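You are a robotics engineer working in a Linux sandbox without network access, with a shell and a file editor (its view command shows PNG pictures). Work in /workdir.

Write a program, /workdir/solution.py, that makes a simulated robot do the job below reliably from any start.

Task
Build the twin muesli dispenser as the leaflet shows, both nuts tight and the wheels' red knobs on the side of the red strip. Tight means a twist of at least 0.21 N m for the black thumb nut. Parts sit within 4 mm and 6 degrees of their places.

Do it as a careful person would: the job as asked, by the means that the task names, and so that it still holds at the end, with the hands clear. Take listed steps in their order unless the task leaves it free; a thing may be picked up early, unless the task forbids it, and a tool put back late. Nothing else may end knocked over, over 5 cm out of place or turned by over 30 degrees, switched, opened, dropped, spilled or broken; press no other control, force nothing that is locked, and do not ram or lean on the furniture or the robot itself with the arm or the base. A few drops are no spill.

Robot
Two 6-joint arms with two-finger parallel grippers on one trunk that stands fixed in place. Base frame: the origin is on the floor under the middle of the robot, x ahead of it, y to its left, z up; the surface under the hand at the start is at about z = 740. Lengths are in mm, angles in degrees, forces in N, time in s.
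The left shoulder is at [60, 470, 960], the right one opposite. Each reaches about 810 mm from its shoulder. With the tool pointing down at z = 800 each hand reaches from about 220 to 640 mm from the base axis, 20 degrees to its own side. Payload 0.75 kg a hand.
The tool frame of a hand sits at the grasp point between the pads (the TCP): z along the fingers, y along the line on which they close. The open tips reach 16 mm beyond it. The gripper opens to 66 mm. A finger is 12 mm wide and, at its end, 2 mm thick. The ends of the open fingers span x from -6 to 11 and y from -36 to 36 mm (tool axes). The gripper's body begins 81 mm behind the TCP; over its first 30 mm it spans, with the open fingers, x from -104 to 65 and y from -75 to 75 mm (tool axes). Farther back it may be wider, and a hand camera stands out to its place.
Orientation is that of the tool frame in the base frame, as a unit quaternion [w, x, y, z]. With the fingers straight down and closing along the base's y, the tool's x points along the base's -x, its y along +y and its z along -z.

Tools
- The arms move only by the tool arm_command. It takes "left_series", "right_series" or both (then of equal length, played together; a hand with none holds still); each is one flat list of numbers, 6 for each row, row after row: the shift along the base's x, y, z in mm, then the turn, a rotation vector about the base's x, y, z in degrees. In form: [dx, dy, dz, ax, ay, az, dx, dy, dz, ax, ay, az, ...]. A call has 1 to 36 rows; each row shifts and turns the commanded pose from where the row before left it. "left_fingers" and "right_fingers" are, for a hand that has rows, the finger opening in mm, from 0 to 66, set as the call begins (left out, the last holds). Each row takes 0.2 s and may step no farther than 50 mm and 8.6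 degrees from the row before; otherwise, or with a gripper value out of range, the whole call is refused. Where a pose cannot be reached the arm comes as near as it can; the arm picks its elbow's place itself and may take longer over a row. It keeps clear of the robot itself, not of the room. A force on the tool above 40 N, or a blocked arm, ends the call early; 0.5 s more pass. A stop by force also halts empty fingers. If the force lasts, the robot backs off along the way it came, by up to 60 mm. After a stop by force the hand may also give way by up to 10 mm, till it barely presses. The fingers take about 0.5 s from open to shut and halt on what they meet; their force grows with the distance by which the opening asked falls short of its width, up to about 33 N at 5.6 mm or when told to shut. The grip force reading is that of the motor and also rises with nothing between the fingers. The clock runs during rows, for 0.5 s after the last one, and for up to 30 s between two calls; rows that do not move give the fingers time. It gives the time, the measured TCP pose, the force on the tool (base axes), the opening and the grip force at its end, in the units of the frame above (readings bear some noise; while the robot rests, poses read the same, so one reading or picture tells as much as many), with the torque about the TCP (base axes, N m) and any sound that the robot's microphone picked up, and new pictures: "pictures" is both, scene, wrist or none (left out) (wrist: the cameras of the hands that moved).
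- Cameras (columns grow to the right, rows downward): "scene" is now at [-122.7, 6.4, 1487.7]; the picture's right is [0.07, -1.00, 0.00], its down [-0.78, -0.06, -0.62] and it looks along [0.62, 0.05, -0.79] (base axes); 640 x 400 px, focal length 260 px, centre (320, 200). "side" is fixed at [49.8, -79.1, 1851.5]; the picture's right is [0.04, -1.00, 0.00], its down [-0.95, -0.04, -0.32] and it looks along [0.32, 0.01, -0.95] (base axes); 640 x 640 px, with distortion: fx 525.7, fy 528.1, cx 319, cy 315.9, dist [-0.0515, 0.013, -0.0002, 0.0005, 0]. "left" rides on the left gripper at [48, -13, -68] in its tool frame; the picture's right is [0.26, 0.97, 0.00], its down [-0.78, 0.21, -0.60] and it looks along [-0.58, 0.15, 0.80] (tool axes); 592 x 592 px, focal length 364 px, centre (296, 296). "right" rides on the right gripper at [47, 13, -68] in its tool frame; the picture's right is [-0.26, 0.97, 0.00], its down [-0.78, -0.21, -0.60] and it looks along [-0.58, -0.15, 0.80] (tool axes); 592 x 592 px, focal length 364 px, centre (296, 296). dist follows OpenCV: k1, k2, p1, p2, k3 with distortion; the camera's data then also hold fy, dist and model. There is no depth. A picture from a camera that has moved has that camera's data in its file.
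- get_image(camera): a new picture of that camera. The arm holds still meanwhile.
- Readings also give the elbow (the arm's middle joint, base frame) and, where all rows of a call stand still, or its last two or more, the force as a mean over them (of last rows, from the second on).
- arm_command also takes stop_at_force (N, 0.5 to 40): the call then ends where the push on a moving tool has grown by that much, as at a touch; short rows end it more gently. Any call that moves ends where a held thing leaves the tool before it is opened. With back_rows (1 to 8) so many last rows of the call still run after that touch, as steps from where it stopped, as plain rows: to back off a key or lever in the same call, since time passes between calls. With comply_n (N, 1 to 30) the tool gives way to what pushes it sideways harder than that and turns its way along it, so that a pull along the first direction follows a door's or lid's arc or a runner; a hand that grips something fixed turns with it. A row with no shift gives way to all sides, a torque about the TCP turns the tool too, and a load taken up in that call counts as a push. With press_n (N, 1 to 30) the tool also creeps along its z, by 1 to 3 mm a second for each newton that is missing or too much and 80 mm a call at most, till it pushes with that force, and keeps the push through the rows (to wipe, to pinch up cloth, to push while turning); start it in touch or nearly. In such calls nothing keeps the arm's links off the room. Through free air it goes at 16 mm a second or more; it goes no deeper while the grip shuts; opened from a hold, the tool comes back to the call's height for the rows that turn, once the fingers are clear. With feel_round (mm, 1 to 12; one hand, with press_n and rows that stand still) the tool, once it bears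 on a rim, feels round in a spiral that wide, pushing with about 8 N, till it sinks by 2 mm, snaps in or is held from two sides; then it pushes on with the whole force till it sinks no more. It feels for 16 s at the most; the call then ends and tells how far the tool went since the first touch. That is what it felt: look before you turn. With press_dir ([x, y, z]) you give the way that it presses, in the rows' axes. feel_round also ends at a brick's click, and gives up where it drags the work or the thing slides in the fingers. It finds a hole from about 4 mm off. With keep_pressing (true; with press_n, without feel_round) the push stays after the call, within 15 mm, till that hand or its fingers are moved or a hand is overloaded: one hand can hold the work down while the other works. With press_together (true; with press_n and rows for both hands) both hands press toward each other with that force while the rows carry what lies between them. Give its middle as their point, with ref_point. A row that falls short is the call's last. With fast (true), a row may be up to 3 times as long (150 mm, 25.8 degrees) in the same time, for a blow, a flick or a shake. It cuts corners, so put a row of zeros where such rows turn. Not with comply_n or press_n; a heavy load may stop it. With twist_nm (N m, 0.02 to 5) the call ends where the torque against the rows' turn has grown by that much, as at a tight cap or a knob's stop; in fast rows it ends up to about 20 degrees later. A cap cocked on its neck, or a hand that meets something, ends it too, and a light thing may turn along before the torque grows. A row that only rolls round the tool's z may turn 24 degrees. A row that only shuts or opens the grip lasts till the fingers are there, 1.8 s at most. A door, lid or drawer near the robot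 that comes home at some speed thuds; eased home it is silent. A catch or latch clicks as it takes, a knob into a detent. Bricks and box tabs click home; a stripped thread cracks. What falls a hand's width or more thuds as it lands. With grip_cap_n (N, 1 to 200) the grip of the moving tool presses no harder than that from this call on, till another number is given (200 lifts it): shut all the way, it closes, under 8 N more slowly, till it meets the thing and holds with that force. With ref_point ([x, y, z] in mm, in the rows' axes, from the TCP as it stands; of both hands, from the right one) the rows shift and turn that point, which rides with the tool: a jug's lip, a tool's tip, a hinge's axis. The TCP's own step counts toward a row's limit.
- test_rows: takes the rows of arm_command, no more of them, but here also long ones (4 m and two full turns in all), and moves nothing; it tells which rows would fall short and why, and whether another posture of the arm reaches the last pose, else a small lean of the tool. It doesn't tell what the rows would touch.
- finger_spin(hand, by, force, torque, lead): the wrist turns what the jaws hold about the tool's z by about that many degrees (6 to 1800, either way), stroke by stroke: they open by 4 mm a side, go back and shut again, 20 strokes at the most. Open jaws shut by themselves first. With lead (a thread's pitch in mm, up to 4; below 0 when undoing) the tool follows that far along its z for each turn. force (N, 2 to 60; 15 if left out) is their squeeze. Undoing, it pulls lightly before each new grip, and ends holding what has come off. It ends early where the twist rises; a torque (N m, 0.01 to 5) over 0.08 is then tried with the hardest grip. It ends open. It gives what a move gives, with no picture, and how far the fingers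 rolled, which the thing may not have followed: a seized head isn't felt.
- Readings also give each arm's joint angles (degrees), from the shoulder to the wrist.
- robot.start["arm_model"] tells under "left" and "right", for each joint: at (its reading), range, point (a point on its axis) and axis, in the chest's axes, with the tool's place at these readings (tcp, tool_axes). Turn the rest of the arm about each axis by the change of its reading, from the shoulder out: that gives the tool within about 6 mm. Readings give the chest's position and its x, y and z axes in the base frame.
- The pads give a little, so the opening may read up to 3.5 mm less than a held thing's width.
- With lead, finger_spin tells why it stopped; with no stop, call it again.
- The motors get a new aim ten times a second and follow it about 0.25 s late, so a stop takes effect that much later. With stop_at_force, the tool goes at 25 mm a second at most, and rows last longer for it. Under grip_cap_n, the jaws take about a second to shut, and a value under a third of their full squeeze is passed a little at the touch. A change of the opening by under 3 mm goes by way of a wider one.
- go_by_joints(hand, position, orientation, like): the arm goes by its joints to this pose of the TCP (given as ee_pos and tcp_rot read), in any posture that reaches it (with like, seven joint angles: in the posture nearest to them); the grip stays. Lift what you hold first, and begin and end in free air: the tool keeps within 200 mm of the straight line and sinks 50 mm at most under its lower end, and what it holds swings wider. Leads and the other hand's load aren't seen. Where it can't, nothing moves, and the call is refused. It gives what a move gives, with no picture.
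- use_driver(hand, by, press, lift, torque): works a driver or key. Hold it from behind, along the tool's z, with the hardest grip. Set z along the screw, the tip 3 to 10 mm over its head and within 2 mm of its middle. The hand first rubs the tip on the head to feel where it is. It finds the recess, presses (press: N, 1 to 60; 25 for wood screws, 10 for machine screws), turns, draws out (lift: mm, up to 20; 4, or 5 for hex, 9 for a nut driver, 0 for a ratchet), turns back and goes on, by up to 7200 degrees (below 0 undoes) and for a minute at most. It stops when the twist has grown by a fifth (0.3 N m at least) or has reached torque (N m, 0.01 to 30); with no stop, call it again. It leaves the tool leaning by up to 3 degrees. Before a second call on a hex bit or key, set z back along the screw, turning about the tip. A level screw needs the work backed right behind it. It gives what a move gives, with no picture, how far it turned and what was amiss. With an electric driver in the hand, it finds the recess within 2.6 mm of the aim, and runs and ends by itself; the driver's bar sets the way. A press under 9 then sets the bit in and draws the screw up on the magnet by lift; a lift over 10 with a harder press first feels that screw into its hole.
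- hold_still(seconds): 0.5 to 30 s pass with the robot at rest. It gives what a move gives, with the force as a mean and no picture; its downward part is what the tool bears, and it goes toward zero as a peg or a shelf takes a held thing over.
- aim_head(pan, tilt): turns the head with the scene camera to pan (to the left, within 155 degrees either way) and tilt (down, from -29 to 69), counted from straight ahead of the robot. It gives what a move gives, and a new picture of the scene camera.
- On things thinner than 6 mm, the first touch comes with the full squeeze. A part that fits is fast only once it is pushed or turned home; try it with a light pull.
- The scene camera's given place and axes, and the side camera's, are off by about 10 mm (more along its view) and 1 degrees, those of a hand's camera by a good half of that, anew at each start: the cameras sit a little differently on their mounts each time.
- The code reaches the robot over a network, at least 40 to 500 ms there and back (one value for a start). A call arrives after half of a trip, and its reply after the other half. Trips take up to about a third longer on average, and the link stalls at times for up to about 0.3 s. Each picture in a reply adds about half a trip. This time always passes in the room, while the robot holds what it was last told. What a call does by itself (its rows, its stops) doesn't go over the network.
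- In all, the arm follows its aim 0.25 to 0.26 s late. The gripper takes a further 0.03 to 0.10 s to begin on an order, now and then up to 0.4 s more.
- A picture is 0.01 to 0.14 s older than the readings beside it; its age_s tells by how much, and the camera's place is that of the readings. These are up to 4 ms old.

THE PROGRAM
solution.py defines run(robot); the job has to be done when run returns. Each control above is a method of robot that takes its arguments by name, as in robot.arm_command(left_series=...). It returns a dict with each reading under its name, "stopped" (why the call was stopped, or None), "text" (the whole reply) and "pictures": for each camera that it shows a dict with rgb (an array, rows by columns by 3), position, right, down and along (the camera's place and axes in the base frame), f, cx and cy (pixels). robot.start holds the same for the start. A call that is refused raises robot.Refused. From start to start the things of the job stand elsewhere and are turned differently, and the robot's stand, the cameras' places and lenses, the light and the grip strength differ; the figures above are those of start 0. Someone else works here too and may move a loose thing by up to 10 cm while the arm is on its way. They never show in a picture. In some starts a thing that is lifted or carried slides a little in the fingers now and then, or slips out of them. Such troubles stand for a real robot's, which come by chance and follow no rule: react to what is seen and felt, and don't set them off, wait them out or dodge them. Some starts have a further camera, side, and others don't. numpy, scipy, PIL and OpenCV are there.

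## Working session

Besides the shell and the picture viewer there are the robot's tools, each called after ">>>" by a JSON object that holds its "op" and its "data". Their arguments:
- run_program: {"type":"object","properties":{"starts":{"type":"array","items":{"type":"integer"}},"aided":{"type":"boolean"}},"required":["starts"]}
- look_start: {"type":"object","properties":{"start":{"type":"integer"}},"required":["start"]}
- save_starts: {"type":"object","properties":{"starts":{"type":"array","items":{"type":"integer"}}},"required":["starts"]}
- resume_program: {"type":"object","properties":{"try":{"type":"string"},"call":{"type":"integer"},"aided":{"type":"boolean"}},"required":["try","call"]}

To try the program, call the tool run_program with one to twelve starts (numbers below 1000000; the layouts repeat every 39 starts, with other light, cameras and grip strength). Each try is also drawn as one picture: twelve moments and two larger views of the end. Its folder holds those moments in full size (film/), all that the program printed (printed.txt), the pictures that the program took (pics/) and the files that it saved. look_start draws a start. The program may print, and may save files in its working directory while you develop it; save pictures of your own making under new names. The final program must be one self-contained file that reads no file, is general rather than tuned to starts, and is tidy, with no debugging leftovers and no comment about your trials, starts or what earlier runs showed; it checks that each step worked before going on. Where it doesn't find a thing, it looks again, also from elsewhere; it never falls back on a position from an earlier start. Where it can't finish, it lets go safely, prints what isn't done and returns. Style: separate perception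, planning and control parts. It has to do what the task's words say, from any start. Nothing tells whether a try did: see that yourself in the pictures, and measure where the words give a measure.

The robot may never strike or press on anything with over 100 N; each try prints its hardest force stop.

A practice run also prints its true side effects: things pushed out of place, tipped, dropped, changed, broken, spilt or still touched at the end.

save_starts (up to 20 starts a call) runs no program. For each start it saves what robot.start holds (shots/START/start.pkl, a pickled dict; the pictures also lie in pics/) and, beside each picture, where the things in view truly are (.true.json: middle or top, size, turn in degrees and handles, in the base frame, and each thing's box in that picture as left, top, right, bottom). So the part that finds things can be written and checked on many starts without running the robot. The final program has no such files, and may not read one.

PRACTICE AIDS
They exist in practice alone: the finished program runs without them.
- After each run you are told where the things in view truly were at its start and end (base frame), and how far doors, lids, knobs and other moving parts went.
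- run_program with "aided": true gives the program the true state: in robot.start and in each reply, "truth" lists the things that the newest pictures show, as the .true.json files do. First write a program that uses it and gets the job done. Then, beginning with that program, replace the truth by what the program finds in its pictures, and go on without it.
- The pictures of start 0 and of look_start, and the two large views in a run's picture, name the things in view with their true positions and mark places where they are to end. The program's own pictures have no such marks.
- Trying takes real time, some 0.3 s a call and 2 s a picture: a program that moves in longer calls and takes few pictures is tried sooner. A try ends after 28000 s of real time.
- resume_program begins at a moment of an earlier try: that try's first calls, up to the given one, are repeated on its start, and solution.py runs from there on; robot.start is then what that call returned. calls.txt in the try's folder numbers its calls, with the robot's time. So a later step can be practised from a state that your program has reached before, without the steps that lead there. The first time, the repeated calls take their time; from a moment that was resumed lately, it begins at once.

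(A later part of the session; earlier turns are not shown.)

```bash
cd /workdir; sed -n 1,75p runs/017_start17/log.txt | cut -c1-230
```

```text
[0 0s] STATE clear_hands
[5 12s] GLIMPSE ['leaflet [759. 143. 872.] 0', 'base [461.  24. 800.] 0', 'yoke [347. 106. 745.] 0', 'cup [ 330. -163.  761.] 0', 'cup [489. 567. 761.] 0', 'pillar [495. 428. 780.] 0', 'pillar [ 482. -342.  780.] 0', 'nut [ 404. -
[6 27s]  look l bas 0.87/772/2 yok 0.86/253/1 whe 0.86/154/1 whe 0.86/105/0 pil 0.93/68/0 hop 1.00/265/4 nut 0.92/48/0 nut 0.93/53/1  F[ 4. -5.  2.] op 65.9 unsure ['cup', 'cup', 'pillar', 'chamber', 'chamber', 'hopper', 'lid', 'l
[8 48s]  look r bas 0.81/769/6 yok 0.78/186/1 whe 0.83/141/1 whe 0.83/100/0 nut 0.85/68/2 nut 0.92/54/0 hop 0.99/263/2 pil 0.92/69/1  F[-2. -2. -2.] op 66.1 unsure ['cup', 'cup', 'chamber', 'chamber', 'lid', 'lid'] 4.7s
[9 57s]  look r hop 0.87/372/2 whe 0.84/88/2 pil 0.94/75/1 lid 0.95/175/1 cha 0.90/215/0  F[ 2. -0.  0.] op 66.1 unsure ['cup', 'cup', 'chamber', 'lid'] 4.9s
[10 65s]  look r bas 0.84/705/0 yok 0.85/347/1 cha 0.91/288/1 hop 1.00/215/0 whe 0.80/79/0 pil 0.92/57/0 nut 0.88/58/0 nut 0.89/36/0 pil 0.96/37/0 cup 0.84/157/1 cha 0.78/147/10  F[ 0. -0. -1.] op 66.1 unsure ['cup', 'lid'] 2.3s
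[12 73s]  look l hop 0.84/405/1 cha 0.92/201/1 pil 0.95/80/0 yok 0.96/44/1 lid 0.96/179/1 cup 0.82/133/1  F[-2.  1. -1.] op 65.9  1.0s
[12 73s] PREPARE ('nut', array([582. , -19.9, 748.5]), array([450., 300., 740.])) 7s
[13 87s]  look l nut 0.79/103/1 bas 0.95/33/2 whe 0.96/34/1  F[ 4. -4.  0.] op 47.9  0.5s
[13 87s] PICK nut left [582.1 -19.9 748.5] lean 0 tilt 40 drop 0.0 q [-44.1  54.2  61.1   5.2  24.9  -8.2]
[14 90s]  look l nut 0.76/103/1 whe 0.98/39/0 bas 0.96/22/1  togo[ 12.9 -11.8 -23.    0.1   0.2   0. ] F[ 6. -7. -2.] op 47.9  0.7s
[15 93s]  look l nut 0.74/104/0 whe 0.99/42/0  togo[-1.1  0.6 -5.4  0.2  0.4  0.1] F[-1.  0.  2.] op 47.9  0.6s
[16 96s]  look l nut 0.78/104/0 whe 0.98/41/0 bas 0.88/14/1  togo[-0.6 -1.4  1.7 -0.1  0.  -0.3] F[ 3. -2. -0.] op 47.9  0.7s
[17 98s]  look l nut 0.76/104/2 whe 0.98/43/0 bas 0.88/13/1  togo[-1.2 -0.5 -0.3 -0.1  0.4  0.1] F[ 3. -4. -2.] op 47.9  0.6s
[19 102s]  look l *nut 0.76/75/1  inhand[-0.4  0.2 -0.1 -0.5  0.4  0.2] F[-5.  4.  0.] op 28.6  0.6s
[20 114s]  look l *nut 0.76/74/0 pil 0.93/87/1 cup 0.73/97/3 cha 0.69/43/0 hop 0.75/41/0  off[-0.1  0.5 17.7 -0.3  0.1  0.1] inhand[-0.4  0.3 -0.1 -0.5  0.4  0.2] F[ 3. -1. -2.] op 28.6  0.7s
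[21 116s]  look l *nut 0.83/74/0 pil 0.94/87/0 cup 0.51/103/4 hop 0.76/48/0 cha 0.61/17/0  off[ 0.3 -0.4  4.6 -0.1  0.   0.1] inhand[-0.3  0.2 -0.1 -0.5  0.4  0.2] F[ 1. -2. -2.] op 28.6  0.7s
[22 119s]  look l *nut 0.84/74/0 pil 0.94/88/2 cup 0.67/106/4 hop 0.83/46/0  off[ 0.3 -0.1  0.9 -0.  -0.3  0.2] inhand[-0.3  0.2 -0.1 -0.5  0.4  0.2] F[-2.  2. -0.] op 28.6  0.6s
[22 119s]   PRESS nut to -1.5  -> h 0.9 
[24 124s]  look l hop 0.83/203/3 nut 0.81/103/1 pil 0.91/105/2 cup 0.72/107/0 cha 0.73/69/0 yok 0.90/12/0  togo[ 17.8  32.2 -42.   -0.2   0.7 -59.8] F[ 1. -2. -1.] op 47.8  0.7s
[24 124s] PLACED nut table [ 0.6 -0.6  0.7 -0.8  0.2  0. ]
[24 124s] PREPARE ('wheel', array([608.8, 201.4, 758.7]), array([495. , 358.7, 758.7])) 13s
[26 148s]  look l whe 0.78/113/2 whe 0.82/140/1 hop 1.05/137/0 bas 0.93/25/1  F[ 3. -1. -1.] op 45.9  0.6s
[26 148s] PICK wheel left [609.  201.6 758.7] lean 60 tilt 18 drop 0 q [-29.7  49.9  58.5   1.5  53.8  50.5]
[27 151s]  look l whe 0.71/115/1 whe 0.81/152/0 hop 1.05/128/0 bas 0.78/18/0  togo[  7.8  -2.7 -26.   -0.   -0.    0.2] F[-0. -1. -1.] op 45.9  0.8s
[28 154s]  look l whe 0.64/110/1 whe 0.78/148/0 hop 0.98/92/0  togo[-0.8  0.1  0.1  0.2  0.  -0.2] F[ 7. -4. -1.] op 45.9  0.7s
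[30 159s]  look l *whe 0.73/88/5 whe 0.88/78/0  inhand[ 0.1  0.3  0.5 -2.6  1.6 -0. ] F[ 8. -5. -1.] op 28.2  0.6s
[31 164s]  look l *whe 0.74/88/1 nut 0.59/48/1  off[-1.9  1.2 18.2  0.2 -0.   0.1] inhand[ 0.1  0.4  0.6 -2.8  1.6  0. ] F[-2.  1. -1.] op 28.2  0.8s
[32 166s]  look l *whe 0.77/85/0 nut 0.51/30/3  off[-0.   0.2  4.2  0.2  0.2  0.1] inhand[ 0.1  0.4  0.6 -2.8  1.6  0. ] F[-1. -0. -1.] op 28.2  0.5s
[33 169s]  look l WIDE(0.65) *whe 0.78/85/0 nut 0.53/28/1  off[ 0.7 -0.7  1.   1.5  0.4  0.3] inhand[ 0.1  0.4  0.9 -3.   3.5  0. ] F[ 6. -2. -0.] op 28.2  1.0s
[33 169s]   PRESS wheel to -1.5  -> h 1.0 
[34 172s]  look l *whe 0.72/85/8 nut 0.57/26/0  off[ 2.5 -0.4  0.5  0.2 -0.5 -0.3] inhand[ 0.2  0.4  0.7 -3.2  4.   0.2] F[ 3. -2.  0.] op 28.2  0.6s
[34 172s]   PRESS wheel to -3.0  -> h 0.5 
[36 177s]  look l whe 0.81/121/1 nut 0.65/74/1 whe 0.92/40/1  togo[ 15.4  -5.3 -53.7   6.1  -0.6   1.1] F[ 3. -1. -1.] op 46.2  1.0s
[36 177s] PLACED wheel table [  2.3  -0.9   0.5  30.9 -52.4  -1.2]
[36 177s] PREPARE ('wheel', array([ 646.9, -165.8,  758.7]), array([ 500. , -435. ,  758.7])) 14s
[38 202s]  look r whe 0.74/105/0  F[ 6.  4. -2.] op 45.9  0.5s
[38 202s] PICK wheel right [ 646.6 -166.1  758.7] lean 0 tilt 33 drop 0 q [ 29.6  53.4  57.9  -6.2  38.  -22.2]
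[39 205s]  look r whe 0.74/97/1  togo[ 12.4   6.3 -23.9   0.1   0.   -0. ] F[ 3.  2. -2.] op 45.9  0.4s
[40 207s]  look r whe 0.59/90/2  togo[ 0.6  1.2  3.2  0.1 -0.4  0.1] F[14.  7. -3.] op 45.9  1.3s
[41 210s]  look r whe 0.60/92/1  togo[-0.4 -1.1 -3.8 -0.1  0.1  0.1] F[ 8.  6. -1.] op 45.9  0.4s
[42 212s]  look r whe 0.62/90/1  togo[-0.6  1.2 -0.6  0.  -0.1  0.3] F[-6. -4. -1.] op 45.9  0.4s
[44 216s]  look r *whe 0.72/67/4  inhand[ 1.4 -0.   1.3  2.9  0.2 -0.1] F[-2. -1. -1.] op 28.4  0.6s
[45 240s] TEXT arm_command heard: thud / stopped in row 34 (right hand): the held thing left the tool; the commanded pose is now the measured one | stopped: stopped in row 34 (right hand): the held thing left the tool; the command
[45 240s] PRINT Setback: the right arm was stopped (stopped in row 34 (right hand): the held thing left the tool; the commande
[45 240s] STATE clear_hands
[49 249s] GLIMPSE ['wheel [751. -46. 784.] 90']
[49 249s]   TRUE [('paddle wheel', [501.0, 347.0, 758.0], 29.0, 0), ('paddle wheel', [644.0, -552.0, 758.0], -119.0, 60)]
[50 254s]  look l bas 0.86/773/0 yok 0.87/246/1 hop 0.97/263/6 cha 0.72/82/9 pil 0.85/68/9 nut 0.94/42/0  togo[ 365.2 -175.3 -231.4   44.5   41.3   23.7] F[-0. -0.  0.] op 66.0 unsure ['wheel'] 1.2s
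[52 264s]  look r bas 0.81/767/1 hop 0.99/263/0 yok 0.89/188/0 whe 0.83/100/1 cup 0.78/89/0 nut 0.70/64/1 pil 0.92/62/0 nut 0.93/48/0  togo[ 366.1   22.1 -238.7  -15.3   64.8  -84.2] F[-6. -6. -3.] op 65.9 unsure ['wheel'] 1.3s
[54 274s]  look l hop 0.79/424/3 whe 0.85/135/1 cup 0.84/71/0 pil 0.94/40/0  togo[ 204.  -484.3 -233.5   27.1   53.8  -12.8] F[-6.  0. -2.] op 66.0 unsure ['wheel'] 3.8s
[56 284s]  look r hop 0.83/468/24 pil 0.91/89/18  togo[ 207.4  393.6 -238.4    7.8   61.5  -48.3] F[-4.  0. -2.] op 65.9 unsure ['wheel'] 0.8s
[57 288s]  look r hop 0.84/448/2 cha 0.87/277/5 lid 0.93/90/13 pil 0.89/78/5 nut 0.84/46/2  togo[ 304.1  346.9 -249.1    5.9   51.9  -50.4] F[6. 1. 1.] op 65.9 unsure ['wheel'] 4.1s
[58 295s]  look r hop 0.89/383/1 cha 0.92/276/4 lid 0.93/171/9 pil 0.93/81/3  togo[ 454.4  327.2 -246.7    6.4   51.5  -50.4] F[ 2.  1. -0.] op 65.9 unsure ['wheel'] 4.8s
[59 303s]  look r bas 0.83/705/1 yok 0.97/354/0 cha 0.88/231/0 cha 0.81/186/0 hop 0.98/175/0 cup 0.85/162/0 lid 0.79/48/1 whe 0.81/85/0 cup 0.73/73/0 pil 0.90/52/0 nut 0.87/56/0 nut 0.89/39/0  togo[ 502.4  137.7 -239.5  -15.1   64
[60 308s]  look r bas 0.80/424/2 yok 0.65/39/1 pil 0.89/19/0  togo[ 289.9  143.2 -221.4   -3.9   74.5  -63.9] F[-1. -1. -2.] op 65.9 unsure ['wheel'] 3.6s
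[62 320s]  look l bas 0.80/449/3 yok 0.99/55/1 whe 0.91/59/0  togo[ 257.6 -206.8 -232.5   36.    47.9    5.6] F[-0.  0. -1.] op 66.0 unsure ['wheel'] 1.1s
[63 325s]  look l bas 0.87/660/0 yok 0.95/446/0 cha 0.80/219/0 cup 0.74/131/2 nut 0.87/73/0 pil 0.95/70/0 hop 0.85/67/1 lid 0.74/54/0 nut 0.93/48/0 cha 0.98/19/0  togo[ 477.2 -195.  -239.8   36.9   34.6   24.5] F[-0. -1. -1.] op 6
[64 330s]  look l hop 0.84/312/1 cha 0.90/270/0 lid 0.87/154/0 whe 0.81/126/0 pil 0.94/83/0 bas 0.87/60/0 nut 0.87/56/0 yok 0.97/25/0  togo[ 453.1 -419.1 -239.7   22.8   44.7  -12.7] F[ 1. -1. -0.] op 66.0 unsure ['wheel'] 2.6s
[65 335s]  look l hop 0.79/331/2 cha 0.91/203/0 lid 0.92/123/1 cup 0.83/170/1 whe 0.85/158/0 yok 0.95/66/0 pil 0.94/86/0 nut 0.78/53/0 bas 0.71/23/1  togo[ 345.  -455.3 -230.9   27.1   53.6  -12.4] F[-2. -0. -1.] op 66.0 unsure ['
[65 335s] PREPARE None 3s
[65 335s] STATE install the cup at -50 mm along the base
[66 343s]  look l cup 0.78/180/1 hop 0.84/116/1  togo[ 266.8 -616.   -73.4   14.7   69.7  -38.2] F[-0.  0. -1.] op 66.0 unsure ['wheel'] 0.5s
[66 343s] PICK cup left [495.4 572.5 761.2] lean 0 tilt 10 drop 0.0 q [ 13.8  22.3 106.   -2.   42.2   4.6]
[67 346s]  look l cup 0.76/184/0 hop 0.87/110/1  togo[  4.3   0.4 -26.8  -0.   -0.1   0.1] F[-2. -1. -2.] op 66.0 unsure ['wheel'] 0.6s
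[68 348s]  look l cup 0.72/172/1 hop 1.03/40/0  togo[ 0.  -0.2 -0.9 -0.1 -0.   0.1] F[-3. -2.  0.] op 66.0 unsure ['wheel'] 0.4s
[70 353s]  look l *cup 0.72/145/0  inhand[ 0.2 -0.   1.  -0.1  0.2 -0. ] F[ 1. -1. -1.] op 52.3 unsure ['wheel'] 0.6s
[71 361s]  look l *cup 0.69/145/0 bas 0.80/169/3 hop 0.73/46/3  off[-1.4 -0.1 25.1  0.  -0.1 -0. ] inhand[ 0.3 -0.1  0.9 -0.1  0.3 -0. ] F[ 1. -0. -0.] op 52.3 unsure ['wheel'] 0.7s
[72 364s]  look l *cup 0.71/145/0 bas 0.79/172/10 hop 1.11/26/0  off[-1.2  0.4  7.9  0.   0.  -0.1] inhand[ 0.3 -0.1  0.9 -0.1  0.3 -0.1] F[ 7. -7. -3.] op 52.3 unsure ['wheel'] 0.7s
[73 366s]  look l *cup 0.71/145/0 bas 0.81/170/2 hop 1.16/24/1  off[-2.   1.   9.2  0.2  0.3  0.1] inhand[ 0.3 -0.1  0.9 -0.1  0.3 -0.1] F[-3.  3. -2.] op 52.3 unsure ['wheel'] 0.4s
[74 368s]  look l *cup 0.71/147/0 bas 0.80/174/4 hop 1.12/30/0  off[-0.8 -0.1 11.2 -0.   0.  -0. ] inhand[ 0.3 -0.   0.9 -0.1  0.3 -0.1] F[-3.  2. -1.] op 52.6 unsure ['wheel'] 0.4s
[75 371s]  look l *cup 0.70/146/2 bas 0.81/172/1 hop 1.15/29/0  off[ 0.1 -0.4  2.3  0.2  0.1 -0.2] inhand[ 0.3 -0.   0.9 -0.1  0.6 -0. ] F[-5.  5. -0.] op 52.6 unsure ['wheel'] 0.8s
[75 371s]   PRESS cup to -1.9  -> h 2.3 [2.3]
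[76 374s]  look l *cup 0.70/146/1 bas 0.80/168/1 hop 1.13/24/0  off[ 1.2 -1.2  2.1 -0.  -0.1  0.1] inhand[ 0.3 -0.   0.9 -0.1  0.7 -0. ] F[-0. -0.  3.] op 52.6 unsure ['wheel'] 0.6s
[76 374s]   PRESS cup to -2.5  -> h 2.1 [2.1]
```

```bash
cd /workdir; cat src/70_job.py src/45_world.py
```

```text
# ---------------------------------------------------------------------------
# The job
# ---------------------------------------------------------------------------

PATIENCE = 8
SWEEP = [np.array([x, y, TABLE]) for x, y in ((480, 400), (330, 380), (300, 130), (560, 130), (560, -130),
                                             (300, -130), (330, -380), (480, -400), (620, -430), (620, 430))]


class Job:
    def __init__(self, robot):
        self.robot = robot
        self.world = World(robot.start)
        self.agenda, self.planner = Agenda(self.world), Planner(self.world)
        self.arms = {hand: Arm(robot, self.world, hand) for hand in self.world.hands}
        self.setbacks, self.settled = collections.Counter(), set()

    def run(self):
        while max(self.setbacks.values(), default=0) < PATIENCE:
            try:
                self.clear_hands()
                self.find_parts()
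                self.assemble()
                self.review()
                break
            except Setback as setback:
                print(f"Setback: {setback}.")
                self.setbacks[len(self.agenda.undone())] += 1
        self.finish()

    def assemble(self):
        self.prepare()
        for place in self.agenda.undone():
            if not place.filled():
                self.install(place)
            if not place.done():
                self.fasten(place)

    def review(self):
        """Looks the dispenser over with both hands' cameras."""
        parts, tried = [place.part for place in self.agenda.places], []
        for hand in self.world.hands:
            self.inspect(self.world.base.centre() + 60 * UP, tried, [hand], parts)
        for part in parts:
            if part.misses > 1:
                part.lose()
                raise Setback(f"a {part.kind.name} has left its place")

    def finish(self):
        try:
            self.clear_hands()
        except Setback as setback:
            print(f"Setback: {setback}.")
        undone = self.agenda.undone()
        print("Not done: " + ", ".join(map(str, undone)) + "." if undone else "The dispenser is built.")

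    # Moving about

    def travel(self, arm, joints, opening=None, picture=False):
        hand = arm.hand
        route = self.planner.route(hand, joints, hand.opening if opening is None else max(opening, hand.opening))
        if route is None:
            raise Setback(f"there is no free way for the {hand.name} arm")
        arm.synchronise()
        arm.follow(route, 30 if arm.grip else 40, opening, picture)

    def withdraw(self, arm):
        """Gets a hand clear of things: with a load upwards, else backwards."""
        for _ in range(6):
            tool = (lifted if arm.grip else backed)(arm.hand.placement(), 25)
            clear = self.planner.gap(arm.hand) >= (3 if arm.grip else 11)
            if clear or arm.linkage.room(arm.hand.joints_for(tool)) < -7:
                break
            arm.line(tool, 8, picture=False)

    def park(self, arm):
        joints = arm.linkage.joints(pose(arm.linkage.shoulder * (0, 1.06, 0) + (330, 0, 1080), DOWN))
        if np.abs(joints - arm.hand.joints).max() > 4:
            self.travel(arm, joints, 66)

    def engage(self, hand):
        """The arm of this hand, with the other one out of its way."""
        for other, arm in self.arms.items():
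            if other is not hand:
                self.park(arm)
        return self.arms[hand]

    def clear_hands(self):
        """Leaves both hands empty and parked."""
        for hand, arm in self.arms.items():
            load = self.world.load(hand)
            if load and arm.holds():
                self.withdraw(arm)
                stop = self.planner.aside(hand, arm.grip)
                if stop is None:
                    raise Setback(f"there is no place to put the {load.kind.name} down")
                self.deliver(arm, *stop)
                load.distrust()
            elif load:
                load.lose()
            if arm.grip:
                arm.let_go()
            self.withdraw(arm)
        for arm in self.arms.values():
            self.park(arm)

    # Finding the parts

    def glimpse(self):
        try:
            reply = self.robot.aim_head(pan=0, tilt=48)
        except self.robot.Refused as refusal:
            raise Setback(f"the head does not turn ({refusal})") from None
        self.world.read(reply)
        self.world.glimpse(reply["pictures"]["scene"])

    def inspect(self, spot, tried, hands=None, focus=()):
        """Looks at a spot with a hand's camera, from a direction not yet tried. Gives the things seen."""
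        options = [(*self.planner.viewpoint(hand, spot, tried), hand) for hand in hands or self.world.hands]
        _, joints, direction, hand = min(options, key=lambda option: option[0])
        tried.append(UP if joints is None else direction)
        if joints is None:
            return set()
        arm = self.engage(hand)
        self.travel(arm, joints, 66, picture=True)
        return arm.look(*focus)

    def find_parts(self):
        """Looks with the head, then with the hands: at the base, at each unsure thing, and all over the mat."""
        world, tried = self.world, collections.defaultdict(list)
        self.search_places(40)
        if world.unsure():
            self.glimpse()
        if not world.base.located:
            raise Setback("the base is not in sight")
        world.jostle(2)
        for hand in world.hands:
            towards = unit((hand.linkage.shoulder - world.base.centre()) * (1, 1, 0))
            self.inspect(world.base.placement()[:3, 3] + 60 * towards, [], [hand])
        sweep = list(SWEEP)
        while missing := [thing for thing in world.unsure() if thing.kind is not LEAFLET]:
            leads = [thing for thing in missing if (thing.located or thing.lost) and len(tried[thing]) < 3]
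            if leads:
                thing = min(leads, key=lambda thing: thing.centre()[1])
                self.inspect(np.r_[thing.centre()[:2], TABLE + 20], tried[thing])
            elif sweep:
                self.inspect(sweep.pop(), [])
            else:
                break
        for thing in missing:
            thing.distrust()
        self.search_places(np.inf)
        world.extent += [thing.centre() for thing in world.things if thing.located]

    def search_places(self, reach):
        """Looks for parts in their places, if they were lost within this reach of them."""
        for place in self.agenda.places:
            if place.part and place.part.lost:
                away = self.agenda.goal(place).placement() - place.part.placement()
                if np.linalg.norm(away[:2, 3]) < reach:
                    self.search_place(place)

    def search_place(self, place):
        """Looks whether a lost part sits in its place after all, or lies askew there."""
        part, last, tried = place.part, place.part.placement(), []
        for doubt, support in (0, 0.5), (5, 0.65):
            part.reset(place.local(), np.minimum(place.step.spreads(), 20) + doubt, self.world.base)
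            part.located = part.sure = True
            if part in self.inspect(part.centre(), tried, focus=[part]) and part.support > support:
                part.lost = False
                self.confirm(part, self.agenda.goal(place))
                return
        part.reset(last, np.zeros(6))
        part.lose()

    # Fitting the parts

    def prepare(self):
        """Stands fallen parts up, and moves those that would be hard to fit or are in the way to better places."""
        for _ in self.agenda.places:
            thing, goal = self.planner.preparation(self.agenda, self.settled)
            if thing is None:
                break
            stood = thing.stands()
            self.bring(thing, goal)
            if stood:
                self.settled.add(thing)
            else:
                thing.distrust()
                self.clear_hands()
                self.find_parts()

    def install(self, place):
        thing, goal = self.agenda.part_for(place), self.agenda.goal(place)
        if thing is None:
            raise Setback(f"no loose {place.step.kind.name} is in sight")
        self.agenda.fill(place, thing)
        self.bring(thing, goal)

    def bring(self, thing, goal):
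        arm, plan = self.approach(thing, goal)
        pick(arm, thing, plan.grip)
        self.withdraw(arm)
        self.deliver(arm, goal, plan.turn)

    def approach(self, thing, goal):
        """Goes to hover over a part, and plans anew if it is not where it was thought to be."""
        for _ in range(4):
            plan = transfer(self.planner.site(thing), self.planner.site(thing, goal))
            if plan is None:
                self.settled.clear()
                raise Setback(f"there is no way to take the {thing.kind.name} to its place")
            thing.relabel(thing.kind.twins[plan.twin])
            arm, tool = self.engage(plan.hand), thing.placement() @ plan.grip.tool
            self.travel(arm, arm.hand.joints_for(backed(tool, HOVER)), plan.grip.opening, picture=True)
            if thing not in arm.look(thing):
                thing.lose()
                raise Setback(f"the {thing.kind.name} is not where it was")
            change = step_between(tool, thing.placement() @ plan.grip.tool)
            if np.linalg.norm(change[:3]) < 8 and np.linalg.norm(change[3:]) < 6:
                return arm, plan
        raise Setback(f"the {thing.kind.name} does not stay in its place")

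    def deliver(self, arm, goal, turn):
        """Carries the load to its goal, leaves it there and checks that it sits."""
        thing = self.world.load(arm.hand)
        for _ in range(2):
            slip = step_between(pose(PAD), thing.local @ arm.grip.tool @ pose(PAD))
            if np.abs(slip).max() > 5:
                arm.grip = replace(arm.grip, tool=inverse(thing.local))
                cost, turn = self.planner.best_turn(arm.hand, arm.grip, goal)
                if cost == np.inf:
                    raise Setback(f"the {thing.kind.name} has slid too far in the fingers")
            insertion = Insertion(arm, goal, turn)
            tool = insertion.aim(goal.entry() + ABOVE)
            if np.abs(step_between(arm.hand.placement(), tool)).max() > 10:
                self.travel(arm, arm.hand.joints_for(tool), picture=True)
                insertion.look()
        if not insertion.run() and thing not in self.inspect(thing.centre(), [], focus=[thing]):
            thing.lose()
            raise Setback(f"the {thing.kind.name} is not where it was put")
        self.confirm(thing, goal)

    def confirm(self, thing, goal):
        """Checks that a part sits at its goal; from then on, that helps to tell where it is."""
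        wanted = min((goal.placement() @ turn for turn in goal.turns),
                     key=lambda wanted: np.abs(wanted - thing.placement())[:3, :3].sum())
        if thing.parent:
            wanted = inverse(thing.parent.placement()) @ wanted
        error = step_between(wanted, thing.local)
        if thing.kind is NUT:
            error[2] = max(error[2], 0)
        spreads = np.array(goal.step.spreads() if goal.step else (30, 30, 0.2, 0.2, 0.2, 30))
        if np.any(np.abs(error) > spreads + np.multiply((1.8, 1.8, 2.5, 3, 3, 3), 1 if goal.step else 2)):
            thing.attach(None)
            raise Setback(f"the {thing.kind.name} does not sit right")
        thing.settle(wanted, spreads)

    def fasten(self, place):
        nut = place.part
        nut.reset(pose((place.offset, 0, nut.local[2, 3])), (0.2, 0.2, 1.0, 0.1, 0.1, 0), self.world.base)
        stroke = self.planner.stroke(nut)
        if stroke is None:
            raise Setback("there is no way to turn the nut")
        arm, hover = self.engage(stroke.hand), backed(nut.placement() @ stroke.grip.tool, HOVER / 2)
        self.travel(arm, arm.hand.joints_for(hover), stroke.grip.opening, picture=True)
        if nut not in arm.look(nut):
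            nut.lose()
            raise Setback("the nut is not on its rod")
        Tightening(arm, nut, stroke).run()
        place.tight = True
        self.withdraw(arm)
        self.world.jostle(2)
        arm.look(nut)


def run(robot):
    Job(robot).run()
# ---------------------------------------------------------------------------
# Perception: what is known of the things, and how pictures change it
# ---------------------------------------------------------------------------

PAD = np.array([4.0, 0.0, 11.0])


def resting_spreads(find, shift, yaw):
    """The doubt about a thing that rests on the table."""
    return np.array([shift, shift, 0.15, 0.1, 0.1, yaw if find.kind.yaw_period(find.placement) else 0])


class Thing(Node):
    """It is located while it has a believed place, and sure once a hand's camera has seen it there.

    A lost thing may have fallen over; its pose then tells where it was last known to be.
    Its misses count the latest pictures in which it should have shown well and did not.
    """

    def __init__(self, belief, kind):
        super().__init__(belief, pose((420, 0, TABLE)), np.zeros(6))
        self.kind, self.shape = kind, kind.shape
        self.located = self.sure = self.lost = False
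        self.support, self.misses = 0.0, 0

    def centre(self):
        return carry(self.placement(), self.shape.middle)

    def held(self):
        return isinstance(self.parent, Hand)

    def landmark(self):
        return self.sure and not self.held() and (self.parent is None or self.parent.sure)

    def stands(self):
        return min(lean(self.placement() @ twin) for twin in self.kind.twins) < 15

    def body(self):
        return self.shape, self.placement()

    def unsettle(self, with_base=False):
        """Allows for its having moved a little: in the fingers, in the dispenser or on the table."""
        if self.held():
            self.loosen((3, 0.7, 3, 2, 7, 2), pose(PAD))
        elif self.parent:
            self.loosen((0.6, 0.6, 0.6, 0.4, 0.4, 0.4))
            if with_base:
                self.parent.unsettle()
        else:
            self.loosen((4, 4, 0, 0, 0, 1.5 if self.kind.yaw_period(self.local) else 0))

    def distrust(self):
        self.sure, self.lost = False, True

    def lose(self):
        self.attach(None)
        self.distrust()
        self.located = False


class World:
    def __init__(self, start):
        self.belief = Belief()
        self.hands = [Hand(self.belief, name, start) for name in ("left", "right")]
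        self.neck = Node(self.belief, np.eye(4), np.zeros(6))
        self.head = Node(self.belief, np.eye(4), (9, 9, 13, 0.9, 0.9, 0.9), self.neck)
        self.things = [Thing(self.belief, kind) for kind in KINDS for _ in range(kind.count)]
        self.base = self.all(BASE)[0]
        self.extent = []
        for hand in self.hands:
            self.find_fingers(hand, start["pictures"][hand.name])

    def all(self, kind):
        return [thing for thing in self.things if thing.kind is kind]

    def load(self, hand):
        return next((thing for thing in self.things if thing.parent is hand), None)

    def unsure(self):
        return [thing for thing in self.things if not thing.sure]

    def read(self, reply):
        for hand in self.hands:
            hand.read(reply)

    def jostle(self, amount):
        """Allows for the base having slid by about so many mm."""
        self.base.loosen(amount * np.array([1, 1, 0, 0, 0, 0.4]))

    def find_fingers(self, hand, picture):
        """Finds where the camera sits on the hand, from the fingers' outlines."""
        expected = hand.seen_from(hand.camera)[0]
        sighting = sight(View(picture), jaws_shape(hand.opening), expected, hand.doubt(hand.camera))
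        if sighting is not None and sighting.support > 0.75:
            self.belief.correct(hand, hand.camera, sighting)

    def view(self, picture, camera):
        """The picture without the robot's own arms."""
        view, frame = View(picture), inverse(camera.placement())
        for hand in self.hands:
            if camera is hand.camera:
                view.hide(hand.jaws(), frame @ hand.placement(), 4)
            else:
                for shape, placement in hand.bodies(hand.joints):
                    view.hide(shape, frame @ placement, 6)
        return view

    def around(self, thing, camera):
        frame = inverse(camera.placement())
        return [(other.shape, frame @ other.placement()) for other in self.things
                if other.located and other is not thing]

    def survey(self, view, camera, accept):
        survey = Survey(view, camera.placement())
        for thing in self.things:
            if thing.landmark() or thing.held():
                survey.explain(thing.shape, thing.placement())
        unsure = self.unsure()
        survey.search([thing.kind for thing in unsure], [thing.kind for thing in unsure if thing.lost], accept)

    def nearest(self, things, find):
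        """The thing that a find most likely is."""
        def distance(thing):
            return np.linalg.norm((thing.placement() - find.placement)[:3, 3]) if thing.located else 120
        return min((thing for thing in things if thing.kind is find.kind), key=distance)

    def glimpse(self, picture):
        """Locates the unsure things roughly in a picture of the head's camera."""
        self.neck.local = stated_pose(picture)
        unsure = self.unsure()

        def accept(finds):
            find, thing = finds[0], self.nearest(unsure, finds[0])
            unsure.remove(thing)
            thing.reset(find.placement, resting_spreads(find, 50, 3))
            seen = thing.seen_from(self.head)[0]
            across = np.eye(3) - np.outer(unit(seen[:3, 3]), unit(seen[:3, 3]))
            information = block_diag(across / 9, np.zeros((3, 3)))
            self.belief.correct(thing, self.head, Sighting(seen, information, np.zeros(6)))
            thing.located, thing.sure = True, find.kind.count == 1 and not thing.lost
            return find.placement

        self.survey(self.view(picture, self.head), self.head, accept)

    def look(self, hand, picture, focus=()):
        """Measures the load, the things in focus and a few landmarks in a hand's picture. Gives those seen."""
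        hand.forget()
        camera, view, seen = hand.camera, self.view(picture, hand.camera), set()
        load = self.load(hand)
        if load and self.measure_load(view, camera, load):
            seen.add(load)
        edges = {thing: len(Outline(view, thing.shape, thing.seen_from(camera)[0], gap=5.0))
                 for thing in self.things if thing.landmark() and thing.kind is not LEAFLET}
        for thing in sorted(edges, key=lambda thing: -edges[thing]):
            assembly = [other for other in seen if self.base in (other, other.parent)]
            wanted = thing in focus or thing.parent is None or len(assembly) < 3
            if wanted and edges[thing] >= 12 and self.measure_landmark(view, camera, thing, bool(assembly)):
                seen.add(thing)
        if self.unsure():
            self.survey(view, camera, lambda finds: self.confirm(view, camera, finds, seen))
        return seen

    def sight(self, view, camera, thing):
        behind = MAT if thing.parent is None else UNKNOWN
        sighting = sight(view, thing.shape, thing.seen_from(camera)[0], thing.doubt(camera),
                         self.around(thing, camera), behind)
        return sighting and replace(sighting, support=sighting.support / thing.kind.clarity)

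    def sight_wider(self, view, camera, thing, sighting, margin, with_base=False):
        """Looks again with more doubt about a thing that may have moved, and keeps that doubt if it fits better."""
        covariance = self.belief.covariance.copy()
        thing.unsettle(with_base)
        wider, needed = self.sight(view, camera, thing), 0.55
        if sighting:
            needed = max(needed, sighting.support + (-0.03 if sighting.surprise > 25 else margin))
        if wider and wider.support > needed:
            return wider
        self.belief.covariance = covariance
        return sighting

    def measure_load(self, view, camera, load):
        """Measures a held thing, which may have slid in the fingers."""
        load.loosen((0.1, 0.05, 0.1, 0.1, 0.2, 0.1), pose(PAD))
        sighting = self.sight(view, camera, load)
        if not sighting or sighting.support < max(0.6, 0.9 * load.support) or sighting.surprise > 16:
            sighting = self.sight_wider(view, camera, load, sighting, 0.02)
        if not sighting or sighting.support < 0.45:
            return False
        self.belief.correct(load, camera, sighting)
        load.support = sighting.support
        return True

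    def measure_landmark(self, view, camera, thing, base_known):
        """Measures a thing at rest. One on the table is no longer sure if it should show well and does not."""
        sighting = self.sight(view, camera, thing)
        if not sighting:
            return False
        poor = sighting.support < 0.6 or sighting.surprise > 20
        if poor and sighting.edges > 45 and not (thing is self.base and base_known):
            sighting = self.sight_wider(view, camera, thing, sighting, 0.1, not base_known)
        if sighting.support > 0.5 and sighting.surprise < 30:
            self.belief.correct(thing, camera, sighting)
            thing.support, thing.misses = sighting.support, 0
            return True
        if sighting.support < 0.35 and sighting.edges > (200 if thing is self.base else 30):
            thing.misses += 1
            if thing.parent is None:
                thing.sure = False
        return False

    def best_match(self, view, camera, finds, leaning):
        """Of some finds, the one that fits the picture's edges best, and its sighting; None if none shows."""
        kind, frame, best = finds[0].kind, inverse(camera.placement()), None
        others = [(other.shape, frame @ other.placement()) for other in self.things if other.landmark()]
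        for find in finds:
            spreads = np.maximum(resting_spreads(find, 4, 5), (6, 6, 8, 8, 8, 8) if leaning else (0, 0, 1, 0.5, 0.5, 0))
            spreads = both(frame[:3, :3]) * spreads
            square = kind is HOPPER or kind is CHAMBER and kind.yaw_period(find.placement) < 360
            for angle in range(0, kind.period if square else 1, 30 if leaning else 15):
                turned = replace(find, placement=find.placement @ spun(2, angle))
                sighting = sight(view, kind.shape, frame @ turned.placement, spreads @ spreads.T, others, MAT,
                                 6 if leaning else 2)
                if sighting and sighting.edges >= 30 and (not best or sighting.support > best[1].support):
                    best = turned, sighting
        return best and (best[0], replace(best[1], support=best[1].support / kind.clarity))

    def confirm(self, view, camera, finds, seen):
        """Takes one of some finds for an unsure thing if its edges show, too, and gives its pose.

        A lost thing may lean on something.
        """
        thing, match = self.nearest(self.unsure(), finds[0]), self.best_match(view, camera, finds, False)
        if not match:
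            return None
        (find, sighting), spreads = match, resting_spreads(match[0], 20, 10)
        if thing.lost and sighting.support < 0.8:
            match = self.best_match(view, camera, finds, True)
            if match and match[1].support > max(sighting.support + 0.1, 0.7):
                (find, sighting), spreads = match, (20, 20, 20, 15, 15, 15)
        shown = view.shows(view.project(carry(sighting.placement, thing.shape.skin))).mean()
        if (sighting.support < 0.6 or find.quality < (1.2 if sighting.support > 0.75 and thing.lost else 1.8)
                or shown < (0.3 if thing.kind.count == 1 else 0.7)):
            return None
        body = thing.shape, camera.placement() @ sighting.placement
        if any(gap_between(body, other.body(), 0) < -4 for other in self.things if other.landmark()):
            return None
        thing.reset(find.placement, spreads)
        self.belief.correct(thing, camera, sighting)
        thing.located, thing.sure, thing.lost, thing.misses = True, True, False, 0
        seen.add(thing)
        return thing.placement()
```

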